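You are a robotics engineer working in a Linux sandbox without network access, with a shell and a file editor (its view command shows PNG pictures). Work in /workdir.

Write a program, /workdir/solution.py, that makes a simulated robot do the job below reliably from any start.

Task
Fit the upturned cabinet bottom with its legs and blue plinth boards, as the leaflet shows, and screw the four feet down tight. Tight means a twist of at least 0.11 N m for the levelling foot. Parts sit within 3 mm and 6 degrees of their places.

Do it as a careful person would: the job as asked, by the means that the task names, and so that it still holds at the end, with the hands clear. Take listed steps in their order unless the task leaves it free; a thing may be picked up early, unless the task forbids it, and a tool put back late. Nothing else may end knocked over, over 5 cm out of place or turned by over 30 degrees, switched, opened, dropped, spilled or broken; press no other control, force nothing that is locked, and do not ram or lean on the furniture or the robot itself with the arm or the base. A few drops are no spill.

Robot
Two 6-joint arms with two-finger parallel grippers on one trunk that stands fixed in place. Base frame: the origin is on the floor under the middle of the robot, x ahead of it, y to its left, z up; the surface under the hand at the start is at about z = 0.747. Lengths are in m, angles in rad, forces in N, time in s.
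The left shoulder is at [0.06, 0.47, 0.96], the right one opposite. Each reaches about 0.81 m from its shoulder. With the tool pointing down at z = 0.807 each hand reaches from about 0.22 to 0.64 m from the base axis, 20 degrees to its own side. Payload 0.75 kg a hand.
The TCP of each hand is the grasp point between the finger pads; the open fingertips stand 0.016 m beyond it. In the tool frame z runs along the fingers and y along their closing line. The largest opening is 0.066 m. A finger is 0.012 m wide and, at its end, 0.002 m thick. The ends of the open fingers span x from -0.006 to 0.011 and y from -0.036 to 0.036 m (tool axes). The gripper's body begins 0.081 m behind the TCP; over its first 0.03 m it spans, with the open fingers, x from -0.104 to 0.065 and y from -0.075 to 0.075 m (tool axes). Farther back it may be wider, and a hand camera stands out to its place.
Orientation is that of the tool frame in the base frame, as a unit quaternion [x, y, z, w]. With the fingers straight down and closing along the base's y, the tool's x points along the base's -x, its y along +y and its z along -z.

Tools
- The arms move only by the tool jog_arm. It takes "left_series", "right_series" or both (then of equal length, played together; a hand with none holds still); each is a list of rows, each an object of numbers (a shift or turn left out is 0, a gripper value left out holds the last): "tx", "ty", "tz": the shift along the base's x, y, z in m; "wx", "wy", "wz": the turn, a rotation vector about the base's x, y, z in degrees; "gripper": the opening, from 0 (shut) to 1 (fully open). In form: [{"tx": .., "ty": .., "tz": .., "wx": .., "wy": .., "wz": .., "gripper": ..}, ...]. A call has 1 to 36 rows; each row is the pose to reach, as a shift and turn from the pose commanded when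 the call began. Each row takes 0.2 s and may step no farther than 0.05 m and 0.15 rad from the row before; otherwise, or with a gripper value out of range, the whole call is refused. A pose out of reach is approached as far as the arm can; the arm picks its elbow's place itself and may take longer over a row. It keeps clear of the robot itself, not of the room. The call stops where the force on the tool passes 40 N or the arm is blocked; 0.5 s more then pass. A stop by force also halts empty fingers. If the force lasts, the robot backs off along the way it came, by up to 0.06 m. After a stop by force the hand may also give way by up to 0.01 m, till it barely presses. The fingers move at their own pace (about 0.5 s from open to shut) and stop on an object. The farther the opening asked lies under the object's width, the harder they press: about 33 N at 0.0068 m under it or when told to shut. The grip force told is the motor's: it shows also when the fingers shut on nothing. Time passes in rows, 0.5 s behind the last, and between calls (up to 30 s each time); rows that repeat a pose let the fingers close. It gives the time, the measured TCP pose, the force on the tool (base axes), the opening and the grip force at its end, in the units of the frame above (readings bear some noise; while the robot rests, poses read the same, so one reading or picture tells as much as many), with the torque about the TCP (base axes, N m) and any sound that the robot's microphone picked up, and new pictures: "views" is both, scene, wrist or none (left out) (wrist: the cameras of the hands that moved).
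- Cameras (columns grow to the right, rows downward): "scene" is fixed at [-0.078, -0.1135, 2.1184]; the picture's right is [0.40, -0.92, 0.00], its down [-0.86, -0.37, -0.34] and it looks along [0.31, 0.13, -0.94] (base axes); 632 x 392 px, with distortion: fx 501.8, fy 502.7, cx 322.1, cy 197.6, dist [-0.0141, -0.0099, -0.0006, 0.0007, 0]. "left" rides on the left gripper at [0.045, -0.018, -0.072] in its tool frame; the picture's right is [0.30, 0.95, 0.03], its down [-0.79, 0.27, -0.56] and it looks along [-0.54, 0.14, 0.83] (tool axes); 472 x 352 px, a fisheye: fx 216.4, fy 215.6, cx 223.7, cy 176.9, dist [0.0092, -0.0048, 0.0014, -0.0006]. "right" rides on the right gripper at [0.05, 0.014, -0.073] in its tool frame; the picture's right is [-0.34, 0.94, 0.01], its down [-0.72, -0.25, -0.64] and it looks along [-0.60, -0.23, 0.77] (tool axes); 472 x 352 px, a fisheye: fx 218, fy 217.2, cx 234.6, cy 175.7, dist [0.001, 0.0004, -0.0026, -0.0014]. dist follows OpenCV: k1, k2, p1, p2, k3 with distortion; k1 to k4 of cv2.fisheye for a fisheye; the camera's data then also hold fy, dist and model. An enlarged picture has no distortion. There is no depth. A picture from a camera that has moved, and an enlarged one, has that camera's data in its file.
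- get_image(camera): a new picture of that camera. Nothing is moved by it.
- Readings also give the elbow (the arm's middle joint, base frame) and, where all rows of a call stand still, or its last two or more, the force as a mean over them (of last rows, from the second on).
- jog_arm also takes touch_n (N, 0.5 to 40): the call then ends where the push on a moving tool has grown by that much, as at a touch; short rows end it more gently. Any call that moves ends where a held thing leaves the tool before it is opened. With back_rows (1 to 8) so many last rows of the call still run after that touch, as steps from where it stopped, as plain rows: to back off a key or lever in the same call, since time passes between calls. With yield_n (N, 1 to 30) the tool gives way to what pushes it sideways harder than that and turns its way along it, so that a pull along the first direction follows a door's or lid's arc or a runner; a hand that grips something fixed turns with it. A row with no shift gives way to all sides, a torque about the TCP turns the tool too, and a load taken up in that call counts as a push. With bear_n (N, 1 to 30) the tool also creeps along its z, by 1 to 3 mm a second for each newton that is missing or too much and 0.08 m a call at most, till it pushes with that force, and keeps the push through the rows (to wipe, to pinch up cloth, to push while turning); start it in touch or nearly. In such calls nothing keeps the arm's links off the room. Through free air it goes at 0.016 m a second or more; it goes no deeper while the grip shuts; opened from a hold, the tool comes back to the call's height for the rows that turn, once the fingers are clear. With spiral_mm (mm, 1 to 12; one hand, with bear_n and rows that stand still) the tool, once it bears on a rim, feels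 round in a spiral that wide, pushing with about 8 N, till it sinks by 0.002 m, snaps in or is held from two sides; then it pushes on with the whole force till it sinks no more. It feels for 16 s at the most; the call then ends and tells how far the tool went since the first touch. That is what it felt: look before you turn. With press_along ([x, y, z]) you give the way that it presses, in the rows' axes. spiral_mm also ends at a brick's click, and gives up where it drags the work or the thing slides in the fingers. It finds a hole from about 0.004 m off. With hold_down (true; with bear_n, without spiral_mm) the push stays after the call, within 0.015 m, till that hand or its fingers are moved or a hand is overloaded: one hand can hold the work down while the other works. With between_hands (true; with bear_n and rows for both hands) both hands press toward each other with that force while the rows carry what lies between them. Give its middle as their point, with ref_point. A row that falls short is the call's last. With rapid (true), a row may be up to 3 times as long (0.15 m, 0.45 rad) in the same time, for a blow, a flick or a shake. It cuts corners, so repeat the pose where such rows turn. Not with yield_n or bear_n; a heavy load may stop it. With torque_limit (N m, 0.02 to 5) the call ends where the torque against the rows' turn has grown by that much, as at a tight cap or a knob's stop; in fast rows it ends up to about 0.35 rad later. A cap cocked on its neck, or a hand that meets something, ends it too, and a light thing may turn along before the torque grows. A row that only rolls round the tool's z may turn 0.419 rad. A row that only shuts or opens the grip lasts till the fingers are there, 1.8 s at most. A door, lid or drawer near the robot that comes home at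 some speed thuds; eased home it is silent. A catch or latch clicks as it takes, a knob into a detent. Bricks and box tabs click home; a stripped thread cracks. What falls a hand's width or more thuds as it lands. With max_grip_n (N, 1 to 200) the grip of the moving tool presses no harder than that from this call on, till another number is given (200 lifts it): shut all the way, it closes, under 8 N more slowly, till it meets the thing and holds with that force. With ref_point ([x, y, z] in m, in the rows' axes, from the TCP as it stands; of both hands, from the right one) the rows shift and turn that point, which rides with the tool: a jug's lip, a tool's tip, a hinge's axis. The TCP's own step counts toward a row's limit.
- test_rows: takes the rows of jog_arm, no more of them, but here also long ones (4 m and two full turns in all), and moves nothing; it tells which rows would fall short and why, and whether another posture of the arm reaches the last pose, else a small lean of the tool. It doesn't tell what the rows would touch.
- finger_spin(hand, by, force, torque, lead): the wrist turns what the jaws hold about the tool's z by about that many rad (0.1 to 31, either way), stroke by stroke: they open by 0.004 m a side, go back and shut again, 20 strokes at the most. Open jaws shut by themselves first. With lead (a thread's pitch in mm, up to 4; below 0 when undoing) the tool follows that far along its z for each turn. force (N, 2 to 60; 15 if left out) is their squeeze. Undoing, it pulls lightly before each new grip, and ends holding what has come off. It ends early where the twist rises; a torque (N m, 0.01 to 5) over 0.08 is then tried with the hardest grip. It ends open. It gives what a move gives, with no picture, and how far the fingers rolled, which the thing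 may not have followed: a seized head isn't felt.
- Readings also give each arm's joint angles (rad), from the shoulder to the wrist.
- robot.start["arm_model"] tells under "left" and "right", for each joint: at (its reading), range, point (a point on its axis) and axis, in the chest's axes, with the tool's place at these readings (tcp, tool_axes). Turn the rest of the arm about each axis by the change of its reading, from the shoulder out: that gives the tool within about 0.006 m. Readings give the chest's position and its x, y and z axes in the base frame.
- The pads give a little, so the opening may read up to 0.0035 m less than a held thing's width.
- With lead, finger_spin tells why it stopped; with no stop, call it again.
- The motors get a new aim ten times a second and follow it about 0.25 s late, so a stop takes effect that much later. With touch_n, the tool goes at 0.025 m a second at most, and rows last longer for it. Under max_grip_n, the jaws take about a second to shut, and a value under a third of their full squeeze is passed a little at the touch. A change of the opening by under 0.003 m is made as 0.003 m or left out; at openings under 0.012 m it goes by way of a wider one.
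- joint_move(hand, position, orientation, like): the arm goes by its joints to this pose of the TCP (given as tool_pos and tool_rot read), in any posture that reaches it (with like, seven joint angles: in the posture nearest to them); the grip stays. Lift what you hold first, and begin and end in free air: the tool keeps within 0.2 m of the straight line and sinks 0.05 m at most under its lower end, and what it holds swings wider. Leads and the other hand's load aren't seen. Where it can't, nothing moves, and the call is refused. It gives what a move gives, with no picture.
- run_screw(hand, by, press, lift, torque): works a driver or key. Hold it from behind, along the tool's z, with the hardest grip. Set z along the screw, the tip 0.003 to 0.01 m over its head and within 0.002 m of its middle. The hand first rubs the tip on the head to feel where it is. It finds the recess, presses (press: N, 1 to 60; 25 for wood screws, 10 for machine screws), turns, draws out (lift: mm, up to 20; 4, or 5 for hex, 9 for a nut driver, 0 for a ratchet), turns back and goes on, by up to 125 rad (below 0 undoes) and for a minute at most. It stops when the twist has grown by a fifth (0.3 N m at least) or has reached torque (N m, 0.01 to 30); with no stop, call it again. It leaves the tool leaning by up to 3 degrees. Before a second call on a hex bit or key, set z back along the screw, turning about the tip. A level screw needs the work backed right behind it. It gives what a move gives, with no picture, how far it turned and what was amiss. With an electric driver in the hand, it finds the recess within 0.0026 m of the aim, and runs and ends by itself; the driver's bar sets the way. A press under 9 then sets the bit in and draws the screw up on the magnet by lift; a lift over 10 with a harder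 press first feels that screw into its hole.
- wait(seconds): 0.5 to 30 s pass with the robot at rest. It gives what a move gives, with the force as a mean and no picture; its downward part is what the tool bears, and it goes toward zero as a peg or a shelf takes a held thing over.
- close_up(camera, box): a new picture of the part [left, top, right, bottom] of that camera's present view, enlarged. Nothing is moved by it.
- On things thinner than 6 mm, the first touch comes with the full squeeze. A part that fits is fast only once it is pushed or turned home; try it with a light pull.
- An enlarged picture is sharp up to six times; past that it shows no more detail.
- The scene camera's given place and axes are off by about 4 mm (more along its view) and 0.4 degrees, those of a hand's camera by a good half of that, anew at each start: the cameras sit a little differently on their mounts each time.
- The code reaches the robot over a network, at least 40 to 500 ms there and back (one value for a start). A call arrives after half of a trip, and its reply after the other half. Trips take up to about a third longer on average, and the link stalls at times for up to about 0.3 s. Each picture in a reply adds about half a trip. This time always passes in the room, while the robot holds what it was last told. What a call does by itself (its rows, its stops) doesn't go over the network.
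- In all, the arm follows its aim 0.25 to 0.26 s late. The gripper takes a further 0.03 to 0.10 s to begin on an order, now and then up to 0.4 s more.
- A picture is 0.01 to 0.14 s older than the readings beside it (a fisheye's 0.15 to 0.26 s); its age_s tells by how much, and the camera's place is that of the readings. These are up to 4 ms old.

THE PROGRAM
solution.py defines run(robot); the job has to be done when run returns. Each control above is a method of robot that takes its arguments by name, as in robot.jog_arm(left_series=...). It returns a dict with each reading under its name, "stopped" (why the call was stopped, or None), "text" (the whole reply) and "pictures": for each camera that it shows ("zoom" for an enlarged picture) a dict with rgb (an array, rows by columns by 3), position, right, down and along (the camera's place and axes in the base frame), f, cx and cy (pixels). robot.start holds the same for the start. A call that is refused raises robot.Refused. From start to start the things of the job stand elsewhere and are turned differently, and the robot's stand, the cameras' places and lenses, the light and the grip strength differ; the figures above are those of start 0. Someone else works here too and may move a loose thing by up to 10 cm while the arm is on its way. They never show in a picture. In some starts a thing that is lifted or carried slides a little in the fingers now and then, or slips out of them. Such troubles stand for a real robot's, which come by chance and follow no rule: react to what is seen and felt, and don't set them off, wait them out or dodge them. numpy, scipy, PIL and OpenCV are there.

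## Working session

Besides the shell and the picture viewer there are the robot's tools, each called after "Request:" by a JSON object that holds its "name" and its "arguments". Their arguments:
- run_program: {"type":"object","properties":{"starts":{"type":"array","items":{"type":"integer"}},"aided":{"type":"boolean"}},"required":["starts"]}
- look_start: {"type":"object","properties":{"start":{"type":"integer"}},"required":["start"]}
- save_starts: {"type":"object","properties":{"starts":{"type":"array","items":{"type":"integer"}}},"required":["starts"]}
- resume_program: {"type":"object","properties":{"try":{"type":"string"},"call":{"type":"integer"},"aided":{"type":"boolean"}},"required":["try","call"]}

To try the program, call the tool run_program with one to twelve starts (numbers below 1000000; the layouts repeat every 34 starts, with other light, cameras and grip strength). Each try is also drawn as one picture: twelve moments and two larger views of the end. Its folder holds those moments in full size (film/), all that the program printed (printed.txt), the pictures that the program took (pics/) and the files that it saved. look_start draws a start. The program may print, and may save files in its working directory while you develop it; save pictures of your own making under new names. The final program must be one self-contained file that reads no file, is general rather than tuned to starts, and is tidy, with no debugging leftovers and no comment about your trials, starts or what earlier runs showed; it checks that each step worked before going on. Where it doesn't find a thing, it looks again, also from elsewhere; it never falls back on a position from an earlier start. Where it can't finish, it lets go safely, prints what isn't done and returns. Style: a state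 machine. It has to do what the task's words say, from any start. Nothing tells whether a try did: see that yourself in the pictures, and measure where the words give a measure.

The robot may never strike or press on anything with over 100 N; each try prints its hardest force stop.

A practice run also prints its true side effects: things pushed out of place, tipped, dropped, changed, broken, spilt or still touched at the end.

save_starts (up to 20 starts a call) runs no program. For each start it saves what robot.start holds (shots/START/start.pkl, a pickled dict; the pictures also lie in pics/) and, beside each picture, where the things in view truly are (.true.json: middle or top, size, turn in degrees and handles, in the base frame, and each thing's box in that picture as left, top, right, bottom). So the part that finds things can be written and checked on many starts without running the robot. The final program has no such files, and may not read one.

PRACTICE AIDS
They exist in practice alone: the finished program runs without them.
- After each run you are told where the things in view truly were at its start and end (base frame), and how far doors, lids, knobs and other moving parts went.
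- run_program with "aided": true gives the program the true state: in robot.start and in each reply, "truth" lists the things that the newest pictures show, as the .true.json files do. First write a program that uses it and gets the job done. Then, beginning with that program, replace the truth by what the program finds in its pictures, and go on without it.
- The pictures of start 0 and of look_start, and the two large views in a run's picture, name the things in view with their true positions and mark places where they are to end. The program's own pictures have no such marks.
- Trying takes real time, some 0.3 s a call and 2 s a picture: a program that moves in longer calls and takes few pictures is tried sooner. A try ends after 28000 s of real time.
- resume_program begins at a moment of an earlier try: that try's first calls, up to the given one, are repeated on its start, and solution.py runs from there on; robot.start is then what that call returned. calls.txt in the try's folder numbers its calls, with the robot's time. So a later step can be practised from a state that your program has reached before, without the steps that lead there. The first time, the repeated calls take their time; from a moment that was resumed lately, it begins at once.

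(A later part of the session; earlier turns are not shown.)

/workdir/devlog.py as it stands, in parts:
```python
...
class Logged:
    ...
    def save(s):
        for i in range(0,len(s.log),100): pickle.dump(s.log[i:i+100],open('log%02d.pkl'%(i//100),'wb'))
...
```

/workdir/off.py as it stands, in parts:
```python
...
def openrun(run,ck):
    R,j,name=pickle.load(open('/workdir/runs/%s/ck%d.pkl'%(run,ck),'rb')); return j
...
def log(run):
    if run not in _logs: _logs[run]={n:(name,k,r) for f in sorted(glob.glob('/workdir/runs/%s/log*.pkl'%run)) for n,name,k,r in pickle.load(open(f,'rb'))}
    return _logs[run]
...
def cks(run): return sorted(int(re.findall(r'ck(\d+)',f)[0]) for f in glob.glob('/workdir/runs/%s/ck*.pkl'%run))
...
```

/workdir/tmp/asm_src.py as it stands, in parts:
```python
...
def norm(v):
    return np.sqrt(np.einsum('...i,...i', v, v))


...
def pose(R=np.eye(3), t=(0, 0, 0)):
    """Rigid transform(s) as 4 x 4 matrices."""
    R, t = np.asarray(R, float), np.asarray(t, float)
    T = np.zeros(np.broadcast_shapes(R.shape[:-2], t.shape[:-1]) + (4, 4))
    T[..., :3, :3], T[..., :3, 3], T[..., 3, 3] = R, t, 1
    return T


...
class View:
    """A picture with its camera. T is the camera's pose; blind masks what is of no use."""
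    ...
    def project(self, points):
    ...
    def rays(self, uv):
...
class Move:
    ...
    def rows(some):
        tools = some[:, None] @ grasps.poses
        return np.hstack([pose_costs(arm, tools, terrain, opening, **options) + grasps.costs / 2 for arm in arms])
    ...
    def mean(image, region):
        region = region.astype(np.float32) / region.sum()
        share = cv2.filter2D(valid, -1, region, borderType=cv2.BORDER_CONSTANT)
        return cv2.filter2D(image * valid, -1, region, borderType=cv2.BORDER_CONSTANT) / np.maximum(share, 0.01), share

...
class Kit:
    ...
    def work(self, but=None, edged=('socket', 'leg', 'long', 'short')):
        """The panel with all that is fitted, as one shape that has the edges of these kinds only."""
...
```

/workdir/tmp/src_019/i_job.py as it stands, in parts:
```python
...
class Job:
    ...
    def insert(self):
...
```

```bash
cd /workdir && python tt.py 041_start23 657 778 | cut -c1-150; sed -n 1,199p src/b_shapes.py | sed -n 95,199p
```

```text
see work 0.60 869 [0.0 0.7 0.2 -0.1 0.1 -0.0] #657
see short 0.84 204 [0.1 0.1 0.1 0.1 -0.0 0.2] #657
misfit [0.0 1.6 0.3 0.5 0.3 0.1] True
CHOOSE #657
APPROACH #657 right short board right cost 0.5 final True lean 8/8 at [367.2 -289.0 800.9]
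see short 0.98 94 [0.0 -0.6 -1.4 -0.1 0.4 0.9] #661
see short 0.85 153 [-0.7 -0.3 3.9 0.2 -0.1 -0.0] #663
see short 0.89 120 [0.1 0.3 0.3 -0.1 0.2 -0.0] #665
GRASP #665
grip 0.0 -> 10.8 F [-1.8 -1.8 3.0] [-1.1 0.6 -1.0 -0.3 -0.1 -0.1]
CARRY #667
see short 0.74 163 [-0.0 0.4 -0.3 -0.4 -0.8 -0.1] #672
see work 0.61 2288 [0.3 0.9 -0.5 -0.1 -0.2 0.1] #672
ENTER #672
hover 77.2 [0.5 -0.1 76.3 -0.1 -0.1 -0.2] F [-2.2 -3.1 -0.2] #673
see short 0.85 163 [-0.1 -0.0 -0.1 -0.2 0.0 0.1] #675
see work 0.63 2067 [-0.4 -0.2 1.4 0.2 -0.1 -0.1] #675
see long 0.74 250 [-0.1 0.5 0.1 0.0 -0.0 0.0] #675
see long 0.58 429 [0.8 0.4 0.0 -0.0 0.1 0.2] #675
opening [0.5 -0.6 0.0 0.0 0.0 -0.0] pinch -1.2
hover 78.2 [-0.6 -0.4 80.6 -0.2 -0.1 -0.0] F [0.8 0.1 -1.5] #676
press 4 to 69.2 [-1.0 2.4 66.1 0.8 0.5 0.4] F [13.0 13.0 0.0] load 0.0 #678
eased -1 0.2 [0.4 -0.3 59.6 0.2 0.1 -0.1] F [10.8 12.0 -0.2]
press 4 to 62.2 [0.4 -0.3 59.6 0.2 0.1 -0.1] F [10.8 12.0 -0.2] load 0.0 #681
see short 0.82 162 [0.2 0.0 0.1 0.1 -0.6 0.1] #683
see work 0.64 1774 [0.5 0.3 0.3 0.1 0.1 0.0] #683
SEAT #683
press 4 to 0.0 [0.7 -2.2 0.7 -0.2 -0.3 0.0] F [-1.5 -3.2 4.5] load 5.2 #693
RELEASE #693
grip 20.9 -> 21.0 F [-6.8 -6.2 -0.3]
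VERIFY #696
see work 0.63 1581 [0.4 0.1 0.8 0.0 -0.1 0.1] #698
see short 0.78 180 [-0.1 0.3 0.9 -0.1 -0.1 0.0] #698
misfit [2.0 0.9 2.9 0.2 -0.1 -0.1] False
CHOOSE #698
APPROACH #698 right short board right cost -0.4 final True lean 8/8 at [467.1 -62.3 820.3]
see work 0.42 704 [-1.4 -0.5 -1.0 -0.1 0.1 -0.2] #700
see work 0.61 741 [-0.3 -0.6 -5.1 -0.2 0.5 0.1] #700
see short 0.90 96 [1.5 1.2 2.4 -0.1 -0.4 0.1] #701
see short 0.86 122 [-2.8 0.2 1.0 0.2 -0.1 0.1] #703
see short 0.87 137 [2.6 -0.1 -1.6 -0.0 0.1 -0.1] #705
see short 0.87 96 [-2.2 0.1 1.8 -0.1 0.4 0.1] #708
see short 0.86 137 [1.9 -0.2 -1.5 0.1 0.2 -0.2] #710
GRASP #710
grip 0.0 -> 10.8 F [-4.9 -5.3 0.6] [-1.7 -1.4 -4.6 -0.2 0.5 0.3]
CENTRE #713
centred [0.2 -1.6 5.4 -0.0 -0.0 0.1] F [10.3 10.9 -1.7]
SEAT #714
press 4 to 0.0 [0.2 -0.9 4.6 -0.1 -0.1 -0.2] F [-6.7 -8.0 2.2] load 5.2 #716
see short 0.79 163 [-0.4 0.4 -2.9 0.1 -0.1 0.0] #718
see work 0.62 878 [0.5 0.5 1.8 0.2 -0.1 -0.0] #718
RELEASE #718
grip 20.9 -> 21.0 F [-0.8 -0.8 -1.0]
VERIFY #721
see work 0.65 1562 [0.3 -0.0 0.7 -0.0 -0.0 0.0] #723
see short 0.83 225 [0.4 0.1 3.6 -0.2 0.0 0.1] #723
misfit [0.1 0.4 3.7 0.0 0.0 0.2] False
CHOOSE #723
APPROACH #723 right short board right cost -0.4 final True lean 7/8 at [465.2 -62.8 821.1]
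see work 0.42 668 [-0.0 -0.4 -0.2 -0.0 0.0 0.1] #725
see work 0.61 689 [-0.7 -0.2 -4.7 -0.3 0.5 -0.1] #725
see short 0.92 94 [0.4 0.8 0.3 -0.1 -0.0 -0.1] #726
see short 0.89 131 [-0.3 0.1 -0.6 0.4 0.1 -0.0] #730
GRASP #730
grip 0.0 -> 10.8 F [4.5 5.8 6.1] [-0.0 -0.1 -1.9 -0.1 0.0 -0.4]
CENTRE #732
centred [1.4 -0.2 3.4 0.1 -0.2 -0.4] F [4.5 5.8 6.1]
SEAT #732
press 4 to 0.0 [1.2 -0.4 3.1 -0.4 -0.4 0.3] F [-4.5 -4.9 4.9] load 5.2 #734
see short 0.81 166 [0.4 0.4 -1.5 0.1 -0.1 -0.3] #736
see work 0.59 916 [1.2 0.7 1.6 0.3 -0.3 0.0] #736
RELEASE #736
grip 20.9 -> 21.0 F [4.9 6.4 -0.3]
VERIFY #739
see work 0.59 1590 [0.1 0.0 1.0 -0.0 -0.1 0.0] #741
see short 0.82 180 [0.6 0.2 3.8 -0.2 0.3 0.2] #741
misfit [0.3 0.9 4.1 0.1 -0.0 0.4] False
CHOOSE #741
APPROACH #741 right short board right cost -0.4 final True lean 8/8 at [465.4 -62.3 821.5]
see work 0.58 733 [-1.4 -0.2 -2.6 -0.3 0.3 0.1] #743
see short 0.94 94 [0.5 0.8 -1.1 -0.1 0.1 -0.2] #744
see short 0.90 136 [-0.2 -0.5 -0.4 0.3 0.0 -0.0] #747
GRASP #747
grip 0.0 -> 10.8 F [5.4 7.2 6.8] [1.1 -0.4 -0.9 0.2 -0.2 -0.1]
CENTRE #750
centred [1.2 -0.6 2.6 0.2 -0.5 0.0] F [5.4 7.2 6.8]
SEAT #750
press 4 to 0.0 [1.3 -0.8 2.2 -0.3 -0.2 -0.0] F [2.3 3.0 9.8] load 5.3 #752
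see short 0.81 170 [0.5 0.2 -1.6 0.0 0.4 -0.0] #754
see work 0.61 900 [1.4 0.7 0.9 0.2 -0.1 -0.1] #754
RELEASE #754
grip 20.9 -> 21.0 F [6.2 5.9 -0.3]
VERIFY #757
see work 0.62 1487 [0.2 -0.1 1.2 0.0 -0.1 0.1] #759
see short 0.86 228 [-0.5 0.3 2.7 0.2 0.1 0.1] #759
misfit [-0.9 0.5 2.8 0.0 0.3 0.2] False
CHOOSE #759
APPROACH #759 right short board right cost -0.4 final True lean 7/8 at [464.2 -62.8 820.2]
see work 0.46 705 [-1.3 -0.6 -1.3 -0.2 0.2 0.2] #761
see work 0.63 734 [-0.1 -0.4 -4.3 -0.3 0.5 -0.0] #761
see short 0.93 94 [1.9 0.6 0.7 -0.1 0.2 -0.1] #762
see short 0.90 94 [-1.0 0.3 2.2 -0.1 -0.3 0.2] #766
GRASP #766
grip 0.0 -> 10.8 F [2.2 2.9 0.0] [-1.0 -1.5 -6.8 -0.5 0.1 -0.1]
CENTRE #769
centred [-0.7 0.1 5.7 0.2 0.7 0.2] F [2.2 2.9 0.0]
SEAT #769
press 4 to 0.0 [-0.0 -0.2 5.2 -0.2 -0.2 -0.3] F [-2.8 -3.8 7.0] load 5.0 #771
see short 0.80 163 [0.2 0.3 -3.6 0.1 0.1 0.2] #773
see work 0.60 834 [0.7 0.0 1.4 0.3 -0.1 -0.0] #773
RELEASE #773
grip 20.9 -> 21.0 F [2.7 3.2 -0.6]
VERIFY #776
see work 0.61 1509 [0.1 -0.5 1.0 0.0 -0.0 0.0] #778
see short 0.88 242 [0.2 0.2 1.5 -0.0 0.2 0.2] #778
misfit [-0.1 0.1 1.8 0.1 0.1 0.1] True
CHOOSE #778
APPROACH #778 far left foot right cost 4.0 final False lean 0/0 at [397.3 -221.0 785.3]
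    for i, j, k in ((0, 1, 2), (1, 2, 0), (2, 0, 1)):
        for a, b in itertools.product((0, 1), repeat=2):
            p = np.outer(spaced(*ends[i], pitch), axes[i]) + ends[j, a] * axes[j] + ends[k, b] * axes[k]
            edges.append(rows_of(p, axes[i], (2 * a - 1) * axes[j], (2 * b - 1) * axes[k], 0))
        for a in (0, 1):
            p = np.array([ends[i, a] * axes[i] + u * axes[j] + v * axes[k]
                          for u in spaced(*ends[j], 2.4 * pitch) for v in spaced(*ends[k], 2.4 * pitch)])
            faces.append(rows_of(p, (2 * a - 1) * axes[i], paint[2 * i + a]))
    return Shape(Solids.box(low, high), np.vstack(edges), np.vstack(faces))


def frame(centre, outer, inner, z0, z1, paint):
    """Four walls round a square opening."""
    walls = Shape()
    for s in (-1, 1):
        walls += block((s * inner, -outer, z0), (s * outer, outer, z1), paint)
        walls += block((-inner, s * inner, z0), (inner, s * outer, z1), paint)
    return walls.moved(shift(centre))


def outline(radius, count):
    """Points, tangents and outward normals of a closed curve round the z axis."""
    a = (np.arange(count) + 0.5) * 2 * np.pi / count

    def curve(t):
        return np.c_[np.cos(t), np.sin(t), 0 * t] * np.reshape(radius(t) if callable(radius) else radius, (-1, 1))
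    tangent = unit(curve(a + 1e-4) - curve(a - 1e-4))
    return curve(a), tangent, np.cross(tangent, Z)


def circle(radius, z, count=24):
    """The edge of a hole or of a patch in a face that looks up."""
    p, tangent, _ = outline(radius, count)
    return Shape(edges=rows_of(p + z * Z, tangent, Z, Z, 0))


def patch(radii, z, normal, paint):
    p = np.vstack([outline(r, max(3, round(1.3 * r)))[0] for r in radii])
    return Shape(faces=rows_of(p + z * Z, normal, paint))


def drum(radius, core, z0, z1, count, rims):
    """The dark side of a cylinder, with a rim at the ends named in rims (-1, 1)."""
    p, tangent, normal = outline(radius, count)
    edges = [rows_of(p + (z1 if s > 0 else z0) * Z, tangent, normal, s * Z, 0) for s in rims]
    before, after = unit(normal + np.roll(normal, 1, 0)), unit(normal + np.roll(normal, -1, 0))
    edges += [rows_of(p + z * Z, Z, before, after, 1) for z in spaced(z0, z1, 2.3)]
    faces = [rows_of(p[::3] + z * Z, normal[::3], DARK) for z in spaced(z0, z1, 6)]
    return Shape(Solids.box((-core, -core, z0), (core, core, z1), True), np.vstack(edges), np.vstack(faces))


def build_shapes(d):
    """All parts in millimetres, each with its origin on the face that it sits on."""
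    panel = block((-d['panel_x'], -d['panel_y'], -d['panel_z']), (d['panel_x'], d['panel_y'], 0),
                  [ANY] * 5 + [WHITE], 4)
    panel.edges = panel.edges[panel.edges[:, 2] > -0.01]
    for i, j, k in itertools.product((-1, 1), repeat=3):
        panel += circle(d['hole_r'], 0, 16).moved(shift((i * d['leg_x'] + k * d['dowel_x'], j * d['leg_y'], 0)))

    socket = block((-d['flange_x'], -d['flange_y'], 0), (d['flange_x'], d['flange_y'], d['flange_z']), DARK)
    socket = (socket + frame((0, 0, 0), d['cup'], d['cup_in'], d['flange_z'], d['cup_z'], DARK)).fused()
    for s in (-1, 1):
        dowel = drum(d['dowel_r'], d['dowel_r'], -d['dowel_z'] + 2, 0, 18, ())
        socket += (dowel + patch([1], -d['dowel_z'], -Z, DARK)).moved(shift(s * d['dowel_x'] * X))

    leg = block((-d['leg'], -d['leg'], 0), (d['leg'], d['leg'], d['leg_z']), GREY)
    leg.faces = leg.faces[(leg.faces[:, 5] < 0.5) | (norm(leg.faces[:, :2]) > d['bore_r'] + 2)]
    leg += circle(d['bore_r'], d['leg_z']) + patch([2, 4, 5], d['leg_z'], Z, DARK)

    foot = drum(lambda a: d['foot_r'] + d['lobe'] * np.cos(LOBES * a), d['foot_r'] - d['lobe'],
                0, d['foot_z'], 6 * LOBES, (-1, 1))
    foot += drum(d['stem_r'], d['stem_r'], -d['stem_z'], 0, 24, (-1,)) + circle(d['disc_r'], d['foot_z'], 40)
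    foot += patch([3, 7, 11], d['foot_z'], Z, GREY) + patch([16], d['foot_z'], Z, DARK)
    foot += patch([11, 16], 0, -Z, DARK) + patch([4], -d['stem_z'], -Z, DARK)

    t, top, paint = d['board'], d['board_z'], [PLY, PLY, BLUE, PLY, PLY, PLY]
    near, far = d['groove_x'] - d['groove'], d['groove_x'] + d['groove']
    long = block((-d['long_x'], -t, 0), (d['long_x'], d['groove_y'], top), paint, 4)
    for x0, x1 in ((-d['long_x'], -far), (-near, near), (far, d['long_x'])):
        long += block((x0, d['groove_y'], 0), (x1, t, top), paint, 4)
    for s in (-1, 1):
        x, y = s * d['leg_x'], d['collar_y']
        long += frame((x, y, 0), d['collar'], d['collar_in'], d['collar_low'], d['collar_high'], DARK)
        long += block((x - d['collar'], t, d['collar_low']), (x + d['collar'], y - d['collar'], d['collar_high']), DARK)

    short = block((-d['short_x'], -t, 0), (d['short_x'], t, top), [PLY, PLY, BLUE, BLUE, PLY, PLY], 3)
    return dict(panel=panel, socket=socket, leg=leg, foot=foot, long=long.fused(), short=short)


MAT_Z, TABLE_Z = -16, -27.5
KIT_BOARD = Solids.box((-380, -140, TABLE_Z), (380, 190, MAT_Z))

# Where the kit board holds a part that doesn't stand well: in the tray's pockets and between the rails.
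NESTS = dict(socket=[(x, 144, -5) for x in range(-120, 121, 15)],
             foot=[(-199.5, y, 1.5) for y in (-63.5, 2.5, 68.5, 134.5)] + [(x, 144, -2) for x in range(-120, 121, 40)])
TRAY_LANDS = [(-199.5, y, -2) for y in (-30.5, 35.5, 101.5)]


def kit_fittings():
    """The trays and pegs on the kit board, in the panel's frame (+y toward the robot)."""
    boxes = [(-144, 144, 127, 135, -5), (-144, 144, 153, 161, -5), (-221, -179, -86, 162, -2), (-288, -256, -89, 160, 2)]
    boxes += [(i * 110, i * 146, j * 63, j * 99, -2) for i in (-1, 1) for j in (-1, 1)]
    boxes += [(x - 4, x + 4, y - 8, y + 8, 8) for x in (-329, -350) for y in (135, 66, -25, -94)]
    boxes += [(x - 5, x + 5, y - 8, y + 8, 16) for x in (212, 232, 302, 322) for y in (130, -65)]
    return sum((Solids.box((x0, y0, TABLE_Z), (x1, y1, top)) for x0, x1, y0, y1, top in boxes), Solids())
```

```bash
cd /workdir && cat tmp/q24.py tmp/q39.py off.py; python tmp/q39.py 041_start23 2071 2096
```

```text
import sys; sys.path.insert(0,'/workdir')
from off import *
run=sys.argv[1]; L=log(run); last=None
for n in range(int(sys.argv[2]),int(sys.argv[3])+1):
    name,k,r=L[n]
    if name=='get_image':
        s=' | '.join('%s %s y%d t%d'%(KIND[t['name']][:2],','.join('%d'%round(c*1e3) for c in t['centre']),t['yaw'],t['tilt']) for t in r['truth'] if KIND.get(t['name']) in sys.argv[4].split(','))
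        print(n,s)
import sys; sys.path.insert(0,'/workdir')
from off import *
run=sys.argv[1]; L=log(run)
for n in range(int(sys.argv[2]),int(sys.argv[3])+1):
    name,k,r=L[n]
    if name=='jog_arm':
        side='left' if 'left_series' in k else 'right'; rows=k[side+'_series']; t=np.array([[x['tx'],x['ty'],x['tz']] for x in rows])*1e3
        print(n,side[0],len(rows),'cmd',f1(t[-1]),'zmin %.0f'%t[:,2].min(),'pos',f1(np.array(r[side+'_tool_pos'])*1e3),'q',' '.join('%.2f'%x for x in r[side+'_joint angles']),'F',r[side+'_force'],extra(r)[:90])
import sys,os; sys.path.insert(0,'/workdir'); os.chdir('/workdir/tmp')
from dev import *
def openrun(run,ck):
    R,j,name=pickle.load(open('/workdir/runs/%s/ck%d.pkl'%(run,ck),'rb')); return j
_logs={}
def log(run):
    if run not in _logs: _logs[run]={n:(name,k,r) for f in sorted(glob.glob('/workdir/runs/%s/log*.pkl'%run)) for n,name,k,r in pickle.load(open(f,'rb'))}
    return _logs[run]
def views_at(j,run,n):
    L=log(run); ns=[n]
    while L[ns[0]-1][0]!='jog_arm': ns.insert(0,ns[0]-1)
    a=j.arm=j.arms[L[n][1]['camera']]; a._absorb(L[ns[0]-1][2])
    vs=[a._view(list(L[i][2]['pictures'].values())[0]) for i in ns]
    return vs
import re,glob
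def cks(run): return sorted(int(re.findall(r'ck(\d+)',f)[0]) for f in glob.glob('/workdir/runs/%s/ck*.pkl'%run))
def at_call(run,n):
    j=openrun(run,max(c for c in cks(run) if c<=n)); return j,views_at(j,run,n)
def oldjob(s):
    """survey of an old run, with the present code"""
    d=sorted(glob.glob('/workdir/runs/01[789]_start%d/job.pkl'%s))[-1]; old=load(d)
    class Fake: start=load('/workdir/shots/%d/start.pkl'%(s%34))
    j=Job(Fake); j.kit.settle(old.kit.P,old.kit.k); j.views=old.views; j.surveys=9; j.hunts=99; j.sightings=old.sightings
    for k,a in j.arms.items():
        c=old.arms[k].calibration; a.calibration.mount,a.calibration.state,a.calibration.spread=c.mount,c.state,c.spread
    c=d.replace('job','loose2')
    if os.path.exists(c) and not os.environ.get('FRESH'): j.kit.loose,j.kit.obstacles=load(c)
    else: j.kit.obstacles=find_leaflet(j.kit,j.views); j.scan(j.views); pickle.dump((j.kit.loose,j.kit.obstacles),open(c,'wb'))
    for p in j.kit.loose: p.inspected=True
    return j
2072 l 36 cmd [-163.4 366.2 120.2] zmin -0 pos [309.3 551.3 1119.0] q -0.34 -0.32 0.00 1.70 0.03 1.73 -0.02 F [4.8, 0.6, 4.0] 
2073 l 5 cmd [-36.5 13.2 1.7] zmin 1 pos [272.9 564.1 1120.3] q -0.44 -0.41 0.00 1.77 0.03 1.76 0.09 F [4.0, 1.7, 3.2] 
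2074 r 36 cmd [291.5 285.7 -60.9] zmin -61 pos [549.9 -282.4 1059.8] q 0.31 0.47 0.00 0.93 0.15 1.54 -0.59 F [-10.7, -4.1, -5.0] 
2075 r 21 cmd [-39.9 266.2 -127.4] zmin -129 pos [511.3 -18.3 929.5] q 0.70 1.01 0.00 0.41 0.26 1.45 -0.98 F [-9.8, -9.2, -1.7] 
2078 r 7 cmd [8.5 -7.7 -26.2] zmin -26 pos [518.3 -25.8 904.0] q 0.69 1.01 0.00 0.48 0.26 1.38 -1.01 F [-6.8, -6.6, 0.2] 
2079 r 7 cmd [1.5 0.2 2.3] zmin 2 pos [520.4 -27.1 904.4] q 0.69 1.03 0.00 0.44 0.26 1.41 -1.01 F [-11.1, -9.6, -0.4] 
2080 r 7 cmd [0.0 1.2 2.0] zmin 2 pos [520.7 -23.4 905.4] q 0.69 1.05 0.00 0.41 0.26 1.42 -0.99 F [5.3, 5.0, 2.5] 
2082 r 4 cmd [6.9 -2.0 -30.5] zmin -31 pos [524.0 -22.7 882.4] q 0.69 1.04 0.00 0.50 0.27 1.33 -1.03 F [2.4, 1.7, 3.1] 
2083 r 1 cmd [1.1 1.1 -2.7] zmin -3 pos [526.4 -25.8 874.2] q 0.68 1.08 0.00 0.45 0.27 1.36 -1.03 F [-8.8, -7.4, -0.8] 
2084 r 2 cmd [0.0 0.0 0.0] zmin 0 pos [526.2 -24.3 874.0] q 0.68 1.08 0.00 0.45 0.27 1.35 -1.03 F [5.8, 4.5, 3.9] 
2085 r 3 cmd [-9.1 1.7 9.8] zmin 10 pos [515.4 -21.0 874.1] q 0.70 0.98 0.00 0.66 0.26 1.22 -1.06 F [10.9, 11.1, 2.4] 
2086 r 5 cmd [8.8 -10.1 0.3] zmin 0 pos [515.8 -22.3 877.8] q 0.70 0.97 0.00 0.66 0.25 1.23 -1.06 F [6.2, 7.8, 0.8] 
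2087 r 4 cmd [6.0 -3.6 -12.4] zmin -12 pos [516.3 -21.6 874.3] q 0.70 0.99 0.00 0.64 0.25 1.24 -1.06 F [-9.0, -3.7, 2.1] 
2088 r 2 cmd [3.3 -6.2 7.6] zmin 8 pos [516.1 -22.1 874.0] q 0.70 0.97 0.00 0.66 0.25 1.22 -1.05 F [6.3, 11.5, 4.9] 
2089 r 2 cmd [-1.2 -1.2 -14.1] zmin -14 pos [515.8 -22.4 873.7] q 0.70 0.97 0.00 0.67 0.25 1.22 -1.06 F [-7.1, 0.1, 4.9] 
2090 r 2 cmd [-0.4 -0.6 -4.3] zmin -4 pos [515.4 -22.8 873.6] q 0.70 0.96 0.00 0.68 0.25 1.21 -1.06 F [-13.3, -5.9, 6.4] 
2091 r 3 cmd [-5.8 9.4 14.9] zmin 5 pos [515.6 -22.6 873.9] q 0.70 0.97 0.00 0.68 0.25 1.21 -1.05 F [-6.0, -1.8, 3.6] 
2092 r 2 cmd [0.0 0.0 0.0] zmin 0 pos [526.6 -34.0 873.6] q 0.68 0.97 0.00 0.68 0.24 1.21 -1.05 F [-6.5, -5.8, -0.4] 
2093 r 5 cmd [7.8 -8.8 42.7] zmin 18 pos [534.6 -43.0 913.3] q 0.67 0.95 0.00 0.57 0.22 1.32 -1.01 F [-9.9, -6.2, -3.1] 
2096 r 6 cmd [-18.0 15.9 4.2] zmin -3 pos [520.4 -31.1 922.2] q 0.64 1.01 0.00 0.45 0.42 1.43 -1.19 F [-11.4, -8.8, -1.4] 
```

```bash
cd /workdir && python tmp/q24.py 041_start23 2056 2210 socket | cut -c1-200
```

```text
2058 so 511,123,791 y91 t0 | so 436,122,791 y90 t0 | so 513,-26,792 y90 t2 | so 437,-26,791 y-90 t0
2065 so 511,123,791 y91 t0 | so 436,122,791 y90 t0 | so 513,-26,792 y90 t2 | so 437,-26,791 y-90 t0
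2069 so 511,123,791 y91 t0 | so 436,122,791 y90 t0 | so 513,-26,792 y90 t2 | so 437,-26,791 y-90 t0
2076 so 511,123,791 y91 t0 | so 436,122,791 y90 t0 | so 513,-26,792 y90 t2 | so 437,-26,791 y-90 t0
2094 so 511,123,791 y91 t0 | so 436,122,791 y90 t0 | so 513,-26,793 y90 t5 | so 437,-26,791 y-90 t0
2097 so 511,123,791 y91 t0 | so 436,122,791 y90 t0 | so 513,-26,793 y90 t5 | so 437,-26,791 y-90 t0
2104 so 511,123,791 y91 t0 | so 436,122,791 y90 t0 | so 513,-26,793 y90 t5 | so 437,-26,791 y-90 t0
2130 so 512,123,791 y91 t0 | so 436,122,791 y90 t0 | so 513,-25,793 y90 t5 | so 437,-26,791 y-90 t0
2133 so 512,123,791 y91 t0 | so 436,122,791 y90 t0 | so 513,-25,793 y90 t5 | so 437,-26,791 y-90 t0
2149 so 512,123,791 y91 t0 | so 436,122,791 y90 t0 | so 513,-25,792 y91 t2 | so 437,-26,791 y-90 t0
2152 so 512,123,791 y91 t0 | so 436,122,791 y90 t0 | so 513,-25,792 y91 t2 | so 437,-26,791 y-90 t0
2169 so 512,124,791 y91 t0 | so 437,123,791 y90 t0 | so 513,-25,791 y90 t0 | so 438,-26,791 y-90 t0
2172 so 512,124,791 y91 t0 | so 437,123,791 y90 t0 | so 513,-25,791 y90 t0 | so 438,-26,791 y-90 t0
2187 so 512,124,791 y91 t0 | so 437,123,791 y90 t0 | so 513,-25,791 y90 t0 | so 438,-26,791 y-90 t0
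2205 so 512,123,791 y91 t0 | so 437,123,791 y90 t0 | so 513,-25,791 y90 t0 | so 438,-26,791 y-90 t0
2208 so 512,123,791 y91 t0 | so 437,123,791 y90 t0 | so 513,-25,791 y90 t0 | so 438,-26,791 y-90 t0
```

```bash
cd /workdir && ls runs/041_start23 | grep -E "^s(2076|2095|2150|2133)_" ; python - <<'E'
from PIL import Image
import glob
fs=[sorted(glob.glob('/workdir/runs/041_start23/s%d_*work.jpg'%n))[-1] for n in (2076,2095,2133,2150) if glob.glob('/workdir/runs/041_start23/s%d_*work.jpg'%n)]
print(fs)
if fs:
    ims=[Image.open(f) for f in fs]; ims=[i.resize((int(i.width*640/i.height),640)) for i in ims]
    W=max(ims[0].width+ims[1].width,ims[2].width+ims[3].width); m=Image.new('RGB',(W,1280))
    for k,i in enumerate(ims): m.paste(i,((k%2)*ims[k-1].width,(k//2)*640))
    m.save('/workdir/tmp/m.png')
E
```

```text
s2076_644_work.jpg
s2076_645_work.jpg
s2095_648_work.jpg
s2095_649_work.jpg
s2095_650_work.jpg
s2095_651_foot.jpg
s2095_652_foot.jpg
s2133_670_work.jpg
s2133_671_work.jpg
s2150_674_work.jpg
s2150_675_work.jpg
s2150_676_work.jpg
s2150_677_foot.jpg
s2150_678_foot.jpg
['/workdir/runs/041_start23/s2076_645_work.jpg', '/workdir/runs/041_start23/s2095_650_work.jpg', '/workdir/runs/041_start23/s2133_671_work.jpg', '/workdir/runs/041_start23/s2150_676_work.jpg']
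```

View /workdir/tmp/m.png

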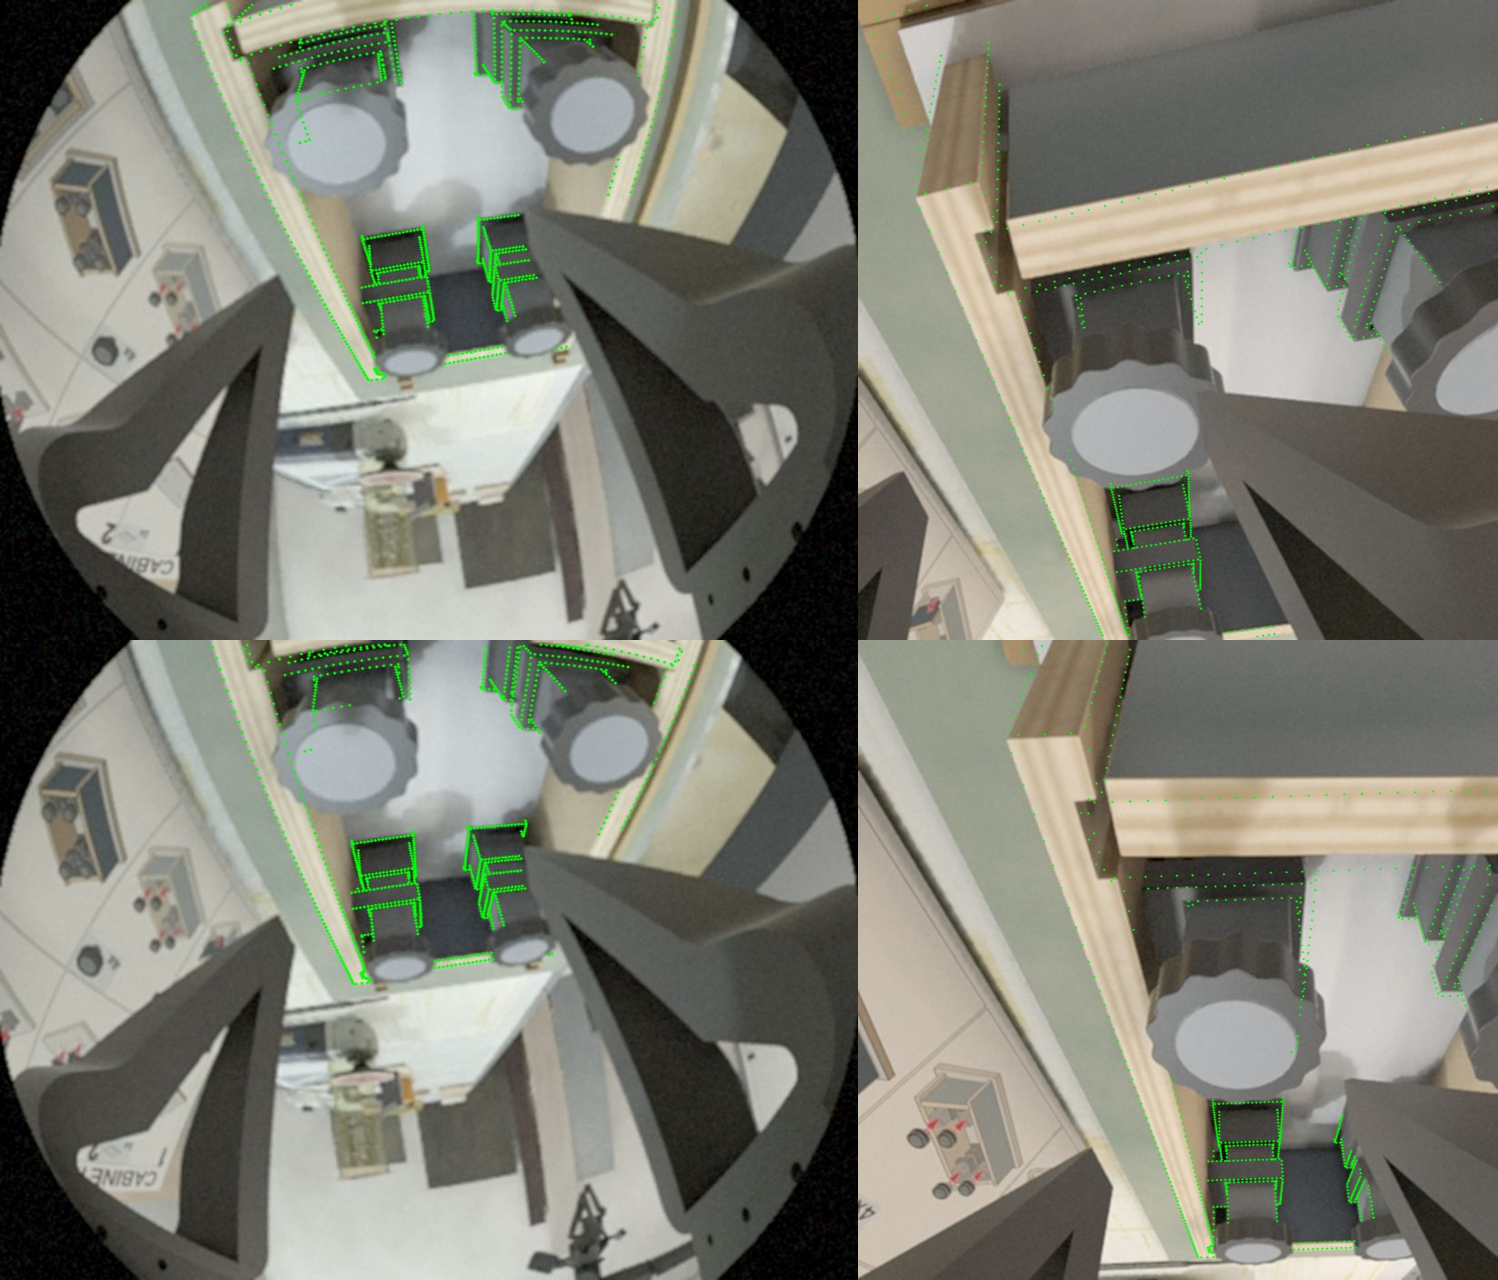

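```bash
cd /workdir && cat > tmp/q60.py <<'E'
import sys; sys.path.insert(0,'/workdir')
from off import *
for run in sys.argv[1:]:
    L=log(run); rows=[]
    for n in sorted(L):
        name,k,r=L[n]
        if name in('get_image','close_up') and n-1 in L and L[n-1][0]=='jog_arm':
            side=k['camera']; p=L[n-1][2]
            if side+'_series' not in L[n-1][1]: continue
            pic=list(r['pictures'].values())[0]
            if n==2076 or not rows: print({a:b for a,b in r.items() if a not in('pictures','truth','text')}.keys(), [a for a in pic], r['text'][:300])
            def rd(r): return pose(Rotation.from_quat(r[side+'_tool_rot']).as_matrix(), r[side+'_tool_pos'])
            d=gap(rd(p),rd(r))*U if side+'_tool_pos' in r else np.zeros(6)
            rows.append((n,r.get('clock',0)-p['clock'],pic.get('age_s',0),*d))
    a=np.array(rows); print(run,len(a),'dt',np.percentile(a[:,1],[10,50,90]),'age',np.percentile(a[:,2],[10,50,90]),'moved',np.percentile(norm(a[:,3:6]),[50,90,99]))
    if run.endswith('23'): print(a[(a[:,0]>2070)&(a[:,0]<2160)])
    _logs=sys.modules['off']._logs; _logs.clear()
E
python tmp/q60.py 041_start23 041_start50 2>&1 | cut -c1-400
```

```text
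dict_keys(['stopped', 'taken']) ['position', 'right', 'down', 'along', 'f', 'cx', 'cy', 'fy', 'dist', 'model', 'age_s', 'rgb'] taken
dict_keys(['stopped', 'taken']) ['position', 'right', 'down', 'along', 'f', 'cx', 'cy', 'fy', 'dist', 'model', 'age_s', 'rgb'] taken
041_start23 396 dt [-3929.95 -2113.8   -451.  ] age [0.19 0.23 0.24] moved [0. 0. 0.]
[[ 2076.   -3832.9      0.23     0.       0.       0.       0.       0.       0.  ]
 [ 2081.   -3840.7      0.24     0.       0.       0.       0.       0.       0.  ]
 [ 2094.   -3856.6      0.22     0.       0.       0.       0.       0.       0.  ]
 [ 2097.   -3863.5      0.23     0.       0.       0.       0.       0.       0.  ]
 [ 2102.   -3870.9      0.22     0.       0.       0.       0.       0.       0.  ]
 [ 2104.   -3873.1      0.23     0.       0.       0.       0.       0.       0.  ]
 [ 2109.   -3881.5      0.23     0.       0.       0.       0.       0.       0.  ]
 [ 2113.   -3887.5      0.23     0.       0.       0.       0.       0.       0.  ]
 [ 2117.   -3893.5      0.23     0.       0.       0.       0.       0.       0.  ]
 [ 2130.   -3910.3      0.24     0.       0.       0.       0.       0.       0.  ]
 [ 2133.   -3917.6      0.22     0.       0.       0.       0.       0.       0.  ]
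 [ 2137.   -3923.       0.23     0.       0.       0.       0.       0.       0.  ]
 [ 2149.   -3936.9      0.23     0.       0.       0.       0.       0.       0.  ]
 [ 2152.   -3945.5      0.22     0.       0.       0.       0.       0.       0.  ]
 [ 2157.   -3952.9      0.23     0.       0.       0.       0.       0.       0.  ]]
dict_keys(['stopped', 'taken']) ['position', 'right', 'down', 'along', 'f', 'cx', 'cy', 'fy', 'dist', 'model', 'age_s', 'rgb'] taken
041_start50 176 dt [-2248.55 -1133.35  -213.95] age [0.22 0.23 0.25] moved [0. 0. 0.]
```

```bash
cd /workdir && sed -n 2075,2100p runs/041_start23/calls.txt | cut -c1-70; cat > tmp/q60.py <<'E'
import sys; sys.path.insert(0,'/workdir')
from off import *
for run in sys.argv[1:]:
    L=log(run); rows=[]; j=openrun(run,cks(run)[0])
    for n in sorted(L):
        name,k,r=L[n]
        if name in('get_image','close_up') and n-1 in L and L[n-1][0]=='jog_arm':
            side=k['camera']; p=L[n-1][2]
            if side+'_series' not in L[n-1][1]: continue
            def rd(r): return pose(Rotation.from_quat(r[side+'_tool_rot']).as_matrix(), r[side+'_tool_pos'])
            def rp(r):
                pic=list(r['pictures'].values())[0]; 
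                return pose(np.array([pic['right'],pic['down'],pic['along']]).T,pic['position'])@inv(j.arms[side].told_mount)
            d=(rp(r)[:3,3]-rd(p)[:3,3])*1e3
            e=(rp(L[n+1][2])[:3,3]-rp(r)[:3,3])*1e3 if n+1 in L and L[n+1][0]=='close_up' else np.full(3,np.nan)
            rows.append((n,*d,*e))
    a=np.array(rows); print(run,len(a),'moved',np.percentile(norm(a[:,1:4]),[50,90,99]),'then',np.nanpercentile(norm(a[:,4:7]),[50,90,99]))
    if run.endswith('23'): print(a[(a[:,0]>2070)&(a[:,0]<2160)])
    _logs=sys.modules['off']._logs; _logs.clear()
E
python tmp/q60.py 041_start23 041_start50 041_start60 041_start37 2>&1 | cut -c1-400; for d in runs/04[01]*; do python - $d <<'E'
import sys,re,numpy as np
L=[l for l in open(sys.argv[1]+'/calls.txt')] if __import__('os').path.exists(sys.argv[1]+'/calls.txt') else []
print(sys.argv[1],len(L),L[:0])
E
done
```

```text
2075 3832.9 s jog_arm
2076 3833.0 s get_image
2077 3834.4 s close_up
2078 3836.7 s jog_arm
2079 3838.7 s jog_arm
2080 3840.7 s jog_arm
2081 3840.8 s close_up
2082 3842.5 s jog_arm
2083 3843.7 s jog_arm
2084 3845.4 s jog_arm
2085 3846.7 s jog_arm
2086 3848.3 s jog_arm
2087 3849.7 s jog_arm
2088 3850.7 s jog_arm
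2089 3851.7 s jog_arm
2090 3852.8 s jog_arm
2091 3854.0 s jog_arm
2092 3855.0 s jog_arm
2093 3856.6 s jog_arm
2094 3856.6 s get_image
2095 3856.8 s close_up
2096 3863.5 s jog_arm
2097 3863.6 s get_image
2098 3864.8 s close_up
2099 3866.9 s jog_arm
2100 3868.9 s jog_arm
041_start23 396 moved [0.35 0.83 1.96] then [0.09 0.58 2.44]
[[2076.     -0.03    0.19   -0.33   -0.23    0.4    -0.01]
 [2081.      0.04    0.01   -0.19     nan     nan     nan]
 [2094.      0.18   -0.13    0.13   -0.      0.     -0.  ]
 [2097.     -0.19    0.22   -0.23   -0.09    1.07    0.13]
 [2102.      0.27   -0.04    0.06     nan     nan     nan]
 [2104.     -0.25    0.69   -0.76   -3.      3.27    0.12]
 [2109.      0.18    0.54    2.45     nan     nan     nan]
 [2113.      0.28    0.01    0.07     nan     nan     nan]
 [2117.     -0.11    0.16   -0.01     nan     nan     nan]
 [2130.      0.36    0.13    0.26   -0.01   -0.01    0.08]
 [2133.      0.21    0.15   -0.04    0.1     0.      0.01]
 [2137.      0.07   -0.06    0.05     nan     nan     nan]
 [2149.      0.19   -0.14    0.12   -0.01   -0.01   -0.01]
 [2152.     -0.55    0.4    -0.38   -0.1    -0.      0.11]
 [2157.      0.14   -0.09   -0.01     nan     nan     nan]]
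041_start50 176 moved [0.39 0.89 1.72] then [0.   0.1  0.16]
041_start60 90 moved [0.33 0.58 1.18] then [0.01 0.14 0.75]
041_start37 242 moved [0.38 0.7  1.09] then [0.02 0.32 1.19]
runs/040_start18 1247 []
runs/040_start19 1171 []
runs/040_start23 1359 []
runs/040_start50 1866 []
runs/041_start23 2376 []
runs/041_start37 1639 []
runs/041_start38 1430 []
runs/041_start39 1130 []
runs/041_start40 320 []
runs/041_start50 1160 []
runs/041_start60 449 []
runs/041_start61 1263 []
runs/041_start62 400 []
runs/041_start66 590 []
```

```bash
cd /workdir && python - <<'E'
import glob,numpy as np,os
for d in sorted(glob.glob('runs/03[5-9]*')+glob.glob('runs/04*')):
    if not os.path.exists(d+'/calls.txt'): continue
    L=[l.split() for l in open(d+'/calls.txt')]
    dt=[float(b[1])-float(a[1]) for a,b in zip(L,L[1:]) if len(a)>3 and len(b)>3 and a[3]=='jog_arm' and b[3]=='get_image']
    nb=open(d+'/trace.txt').read().count('BACK_OUT') if os.path.exists(d+'/trace.txt') else -1
    print(d[5:],len(L),'trip %.2f'%np.mean(dt),'backouts',nb)
E
```

```text
036_start102 1197 trip 0.08 backouts 2
036_start103 1496 trip 0.08 backouts 6
036_start112 1169 trip 0.30 backouts 3
036_start70 1145 trip 0.44 backouts 0
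037_start117 1212 trip 0.05 backouts 3
037_start43 986 trip 0.14 backouts 5
037_start45 1452 trip 0.32 backouts 2
037_start47 1344 trip 0.10 backouts 3
037_start55 977 trip 0.11 backouts 1
037_start67 1063 trip 0.24 backouts 3
037_start98 392 trip 0.09 backouts 4
037_start99 1136 trip 0.24 backouts 10
038_start47 1312 trip 0.10 backouts 0
039_start12 1038 trip 0.25 backouts -1
039_start16 1633 trip 0.14 backouts -1
040_start18 1247 trip 0.08 backouts 0
040_start19 1171 trip 0.23 backouts 10
040_start23 1359 trip 0.07 backouts 5
040_start50 1866 trip 0.32 backouts 13
041_start23 2376 trip 0.07 backouts 11
041_start37 1639 trip 0.08 backouts 6
041_start38 1430 trip 0.17 backouts 5
041_start39 1130 trip 0.10 backouts 2
041_start40 320 trip 0.05 backouts 1
041_start50 1160 trip 0.32 backouts 2
041_start60 449 trip 0.17 backouts 8
041_start61 1263 trip 0.05 backouts 2
041_start62 400 trip 0.10 backouts 2
041_start66 590 trip 0.07 backouts 9
```

```bash
cd /workdir && cat > tmp/q61.py <<'E'
import sys; sys.path.insert(0,'/workdir')
from off import *
for run in sys.argv[1:]:
    L=log(run); rows=[]
    t={int(l.split()[0]):float(l.split()[1]) for l in open('/workdir/runs/%s/calls.txt'%run) if l[0].isdigit()}
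    for n in sorted(L):
        name,k,r=L[n]
        if name=='get_image' and n-1 in L and L[n-1][0]=='jog_arm' and n+1 in L and L[n+1][0]=='close_up':
            a=View(list(r['pictures'].values())[0]); b=View(L[n+1][2]['pictures']['zoom'])
            s=b.focal[0]/a.focal[0]/1.5
            w,h=(b.size/s).astype(int)
            uv=(np.stack(np.indices((h,w))[::-1],-1)+.5)*b.size/[w,h]-.5
            pa=a.project(a.eye+b.rays(uv.reshape(-1,2))).reshape(h,w,2).astype(np.float32)
            A=cv2.remap(a.rgb,pa,None,cv2.INTER_CUBIC); B=cv2.GaussianBlur(cv2.resize(b.rgb,(w,h),interpolation=cv2.INTER_AREA),(0,0),1.2)
            A,B=(cv2.cvtColor(x,cv2.COLOR_RGB2GRAY) for x in (A,B))
            B=np.clip(B.astype(float)*A.mean()/B.mean(),0,255).astype(np.uint8)
            p=cv2.goodFeaturesToTrack(B,60,0.03,6)
            if p is None: continue
            q,ok,_=cv2.calcOpticalFlowPyrLK(B,A,p,None)
            d=norm((q-p)[ok[:,0]>0,0])/1.5
            rows.append((n,t[n]-t[n-1],t[n+1]-t[n],np.percentile(d,60),norm(a.eye-b.eye)*1e3))
    a=np.array(rows)
    for name,m in (('soon',a[:,2]<.7),('late',a[:,2]>=.7)):
        if m.any(): print(run,name,m.sum(),'px',np.percentile(a[m,3],[25,50,75,90,100]),'reading mm',np.percentile(a[m,4],[50,90]))
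    if run.endswith('23'): print(a[(a[:,0]>2070)&(a[:,0]<2160)])
    _logs=sys.modules['off']._logs; _logs.clear()
E
python tmp/q61.py 041_start23 041_start50 041_start37 041_start61 2>&1 | cut -c1-400
```

```text
041_start23 soon 165 px [  0.99   1.57  27.45  82.86 173.88] reading mm [0.   0.37]
041_start23 late 44 px [  2.98   6.18   8.89  27.83 144.99] reading mm [0.24 0.96]
[[2076.      0.1     1.4     2.34    0.45]
 [2094.      0.      0.2     0.8     0.  ]
 [2097.      0.1     1.2     3.33    1.02]
 [2104.      0.1     2.2     8.39    4.03]
 [2130.      0.      0.1     1.53    0.1 ]
 [2133.      0.1     1.1     4.63    0.1 ]
 [2149.      0.1     0.1     1.76    0.  ]
 [2152.      0.1     1.1     6.44    0.14]]
041_start50 soon 69 px [  0.8    0.93   3.22  83.78 173.24] reading mm [0.  0.1]
041_start50 late 29 px [0.81 0.88 0.91 0.94 1.01] reading mm [0.   0.02]
041_start37 soon 130 px [  0.93   1.39  14.62  90.66 192.43] reading mm [0.   0.32]
041_start37 late 11 px [0.96 1.18 1.74 2.18 3.88] reading mm [0.1 0.3]
041_start61 soon 104 px [  0.9    1.16  47.95 139.35 304.12] reading mm [0.05 0.4 ]
041_start61 late 11 px [1.   1.06 3.59 4.25 5.18] reading mm [0.17 0.51]
```

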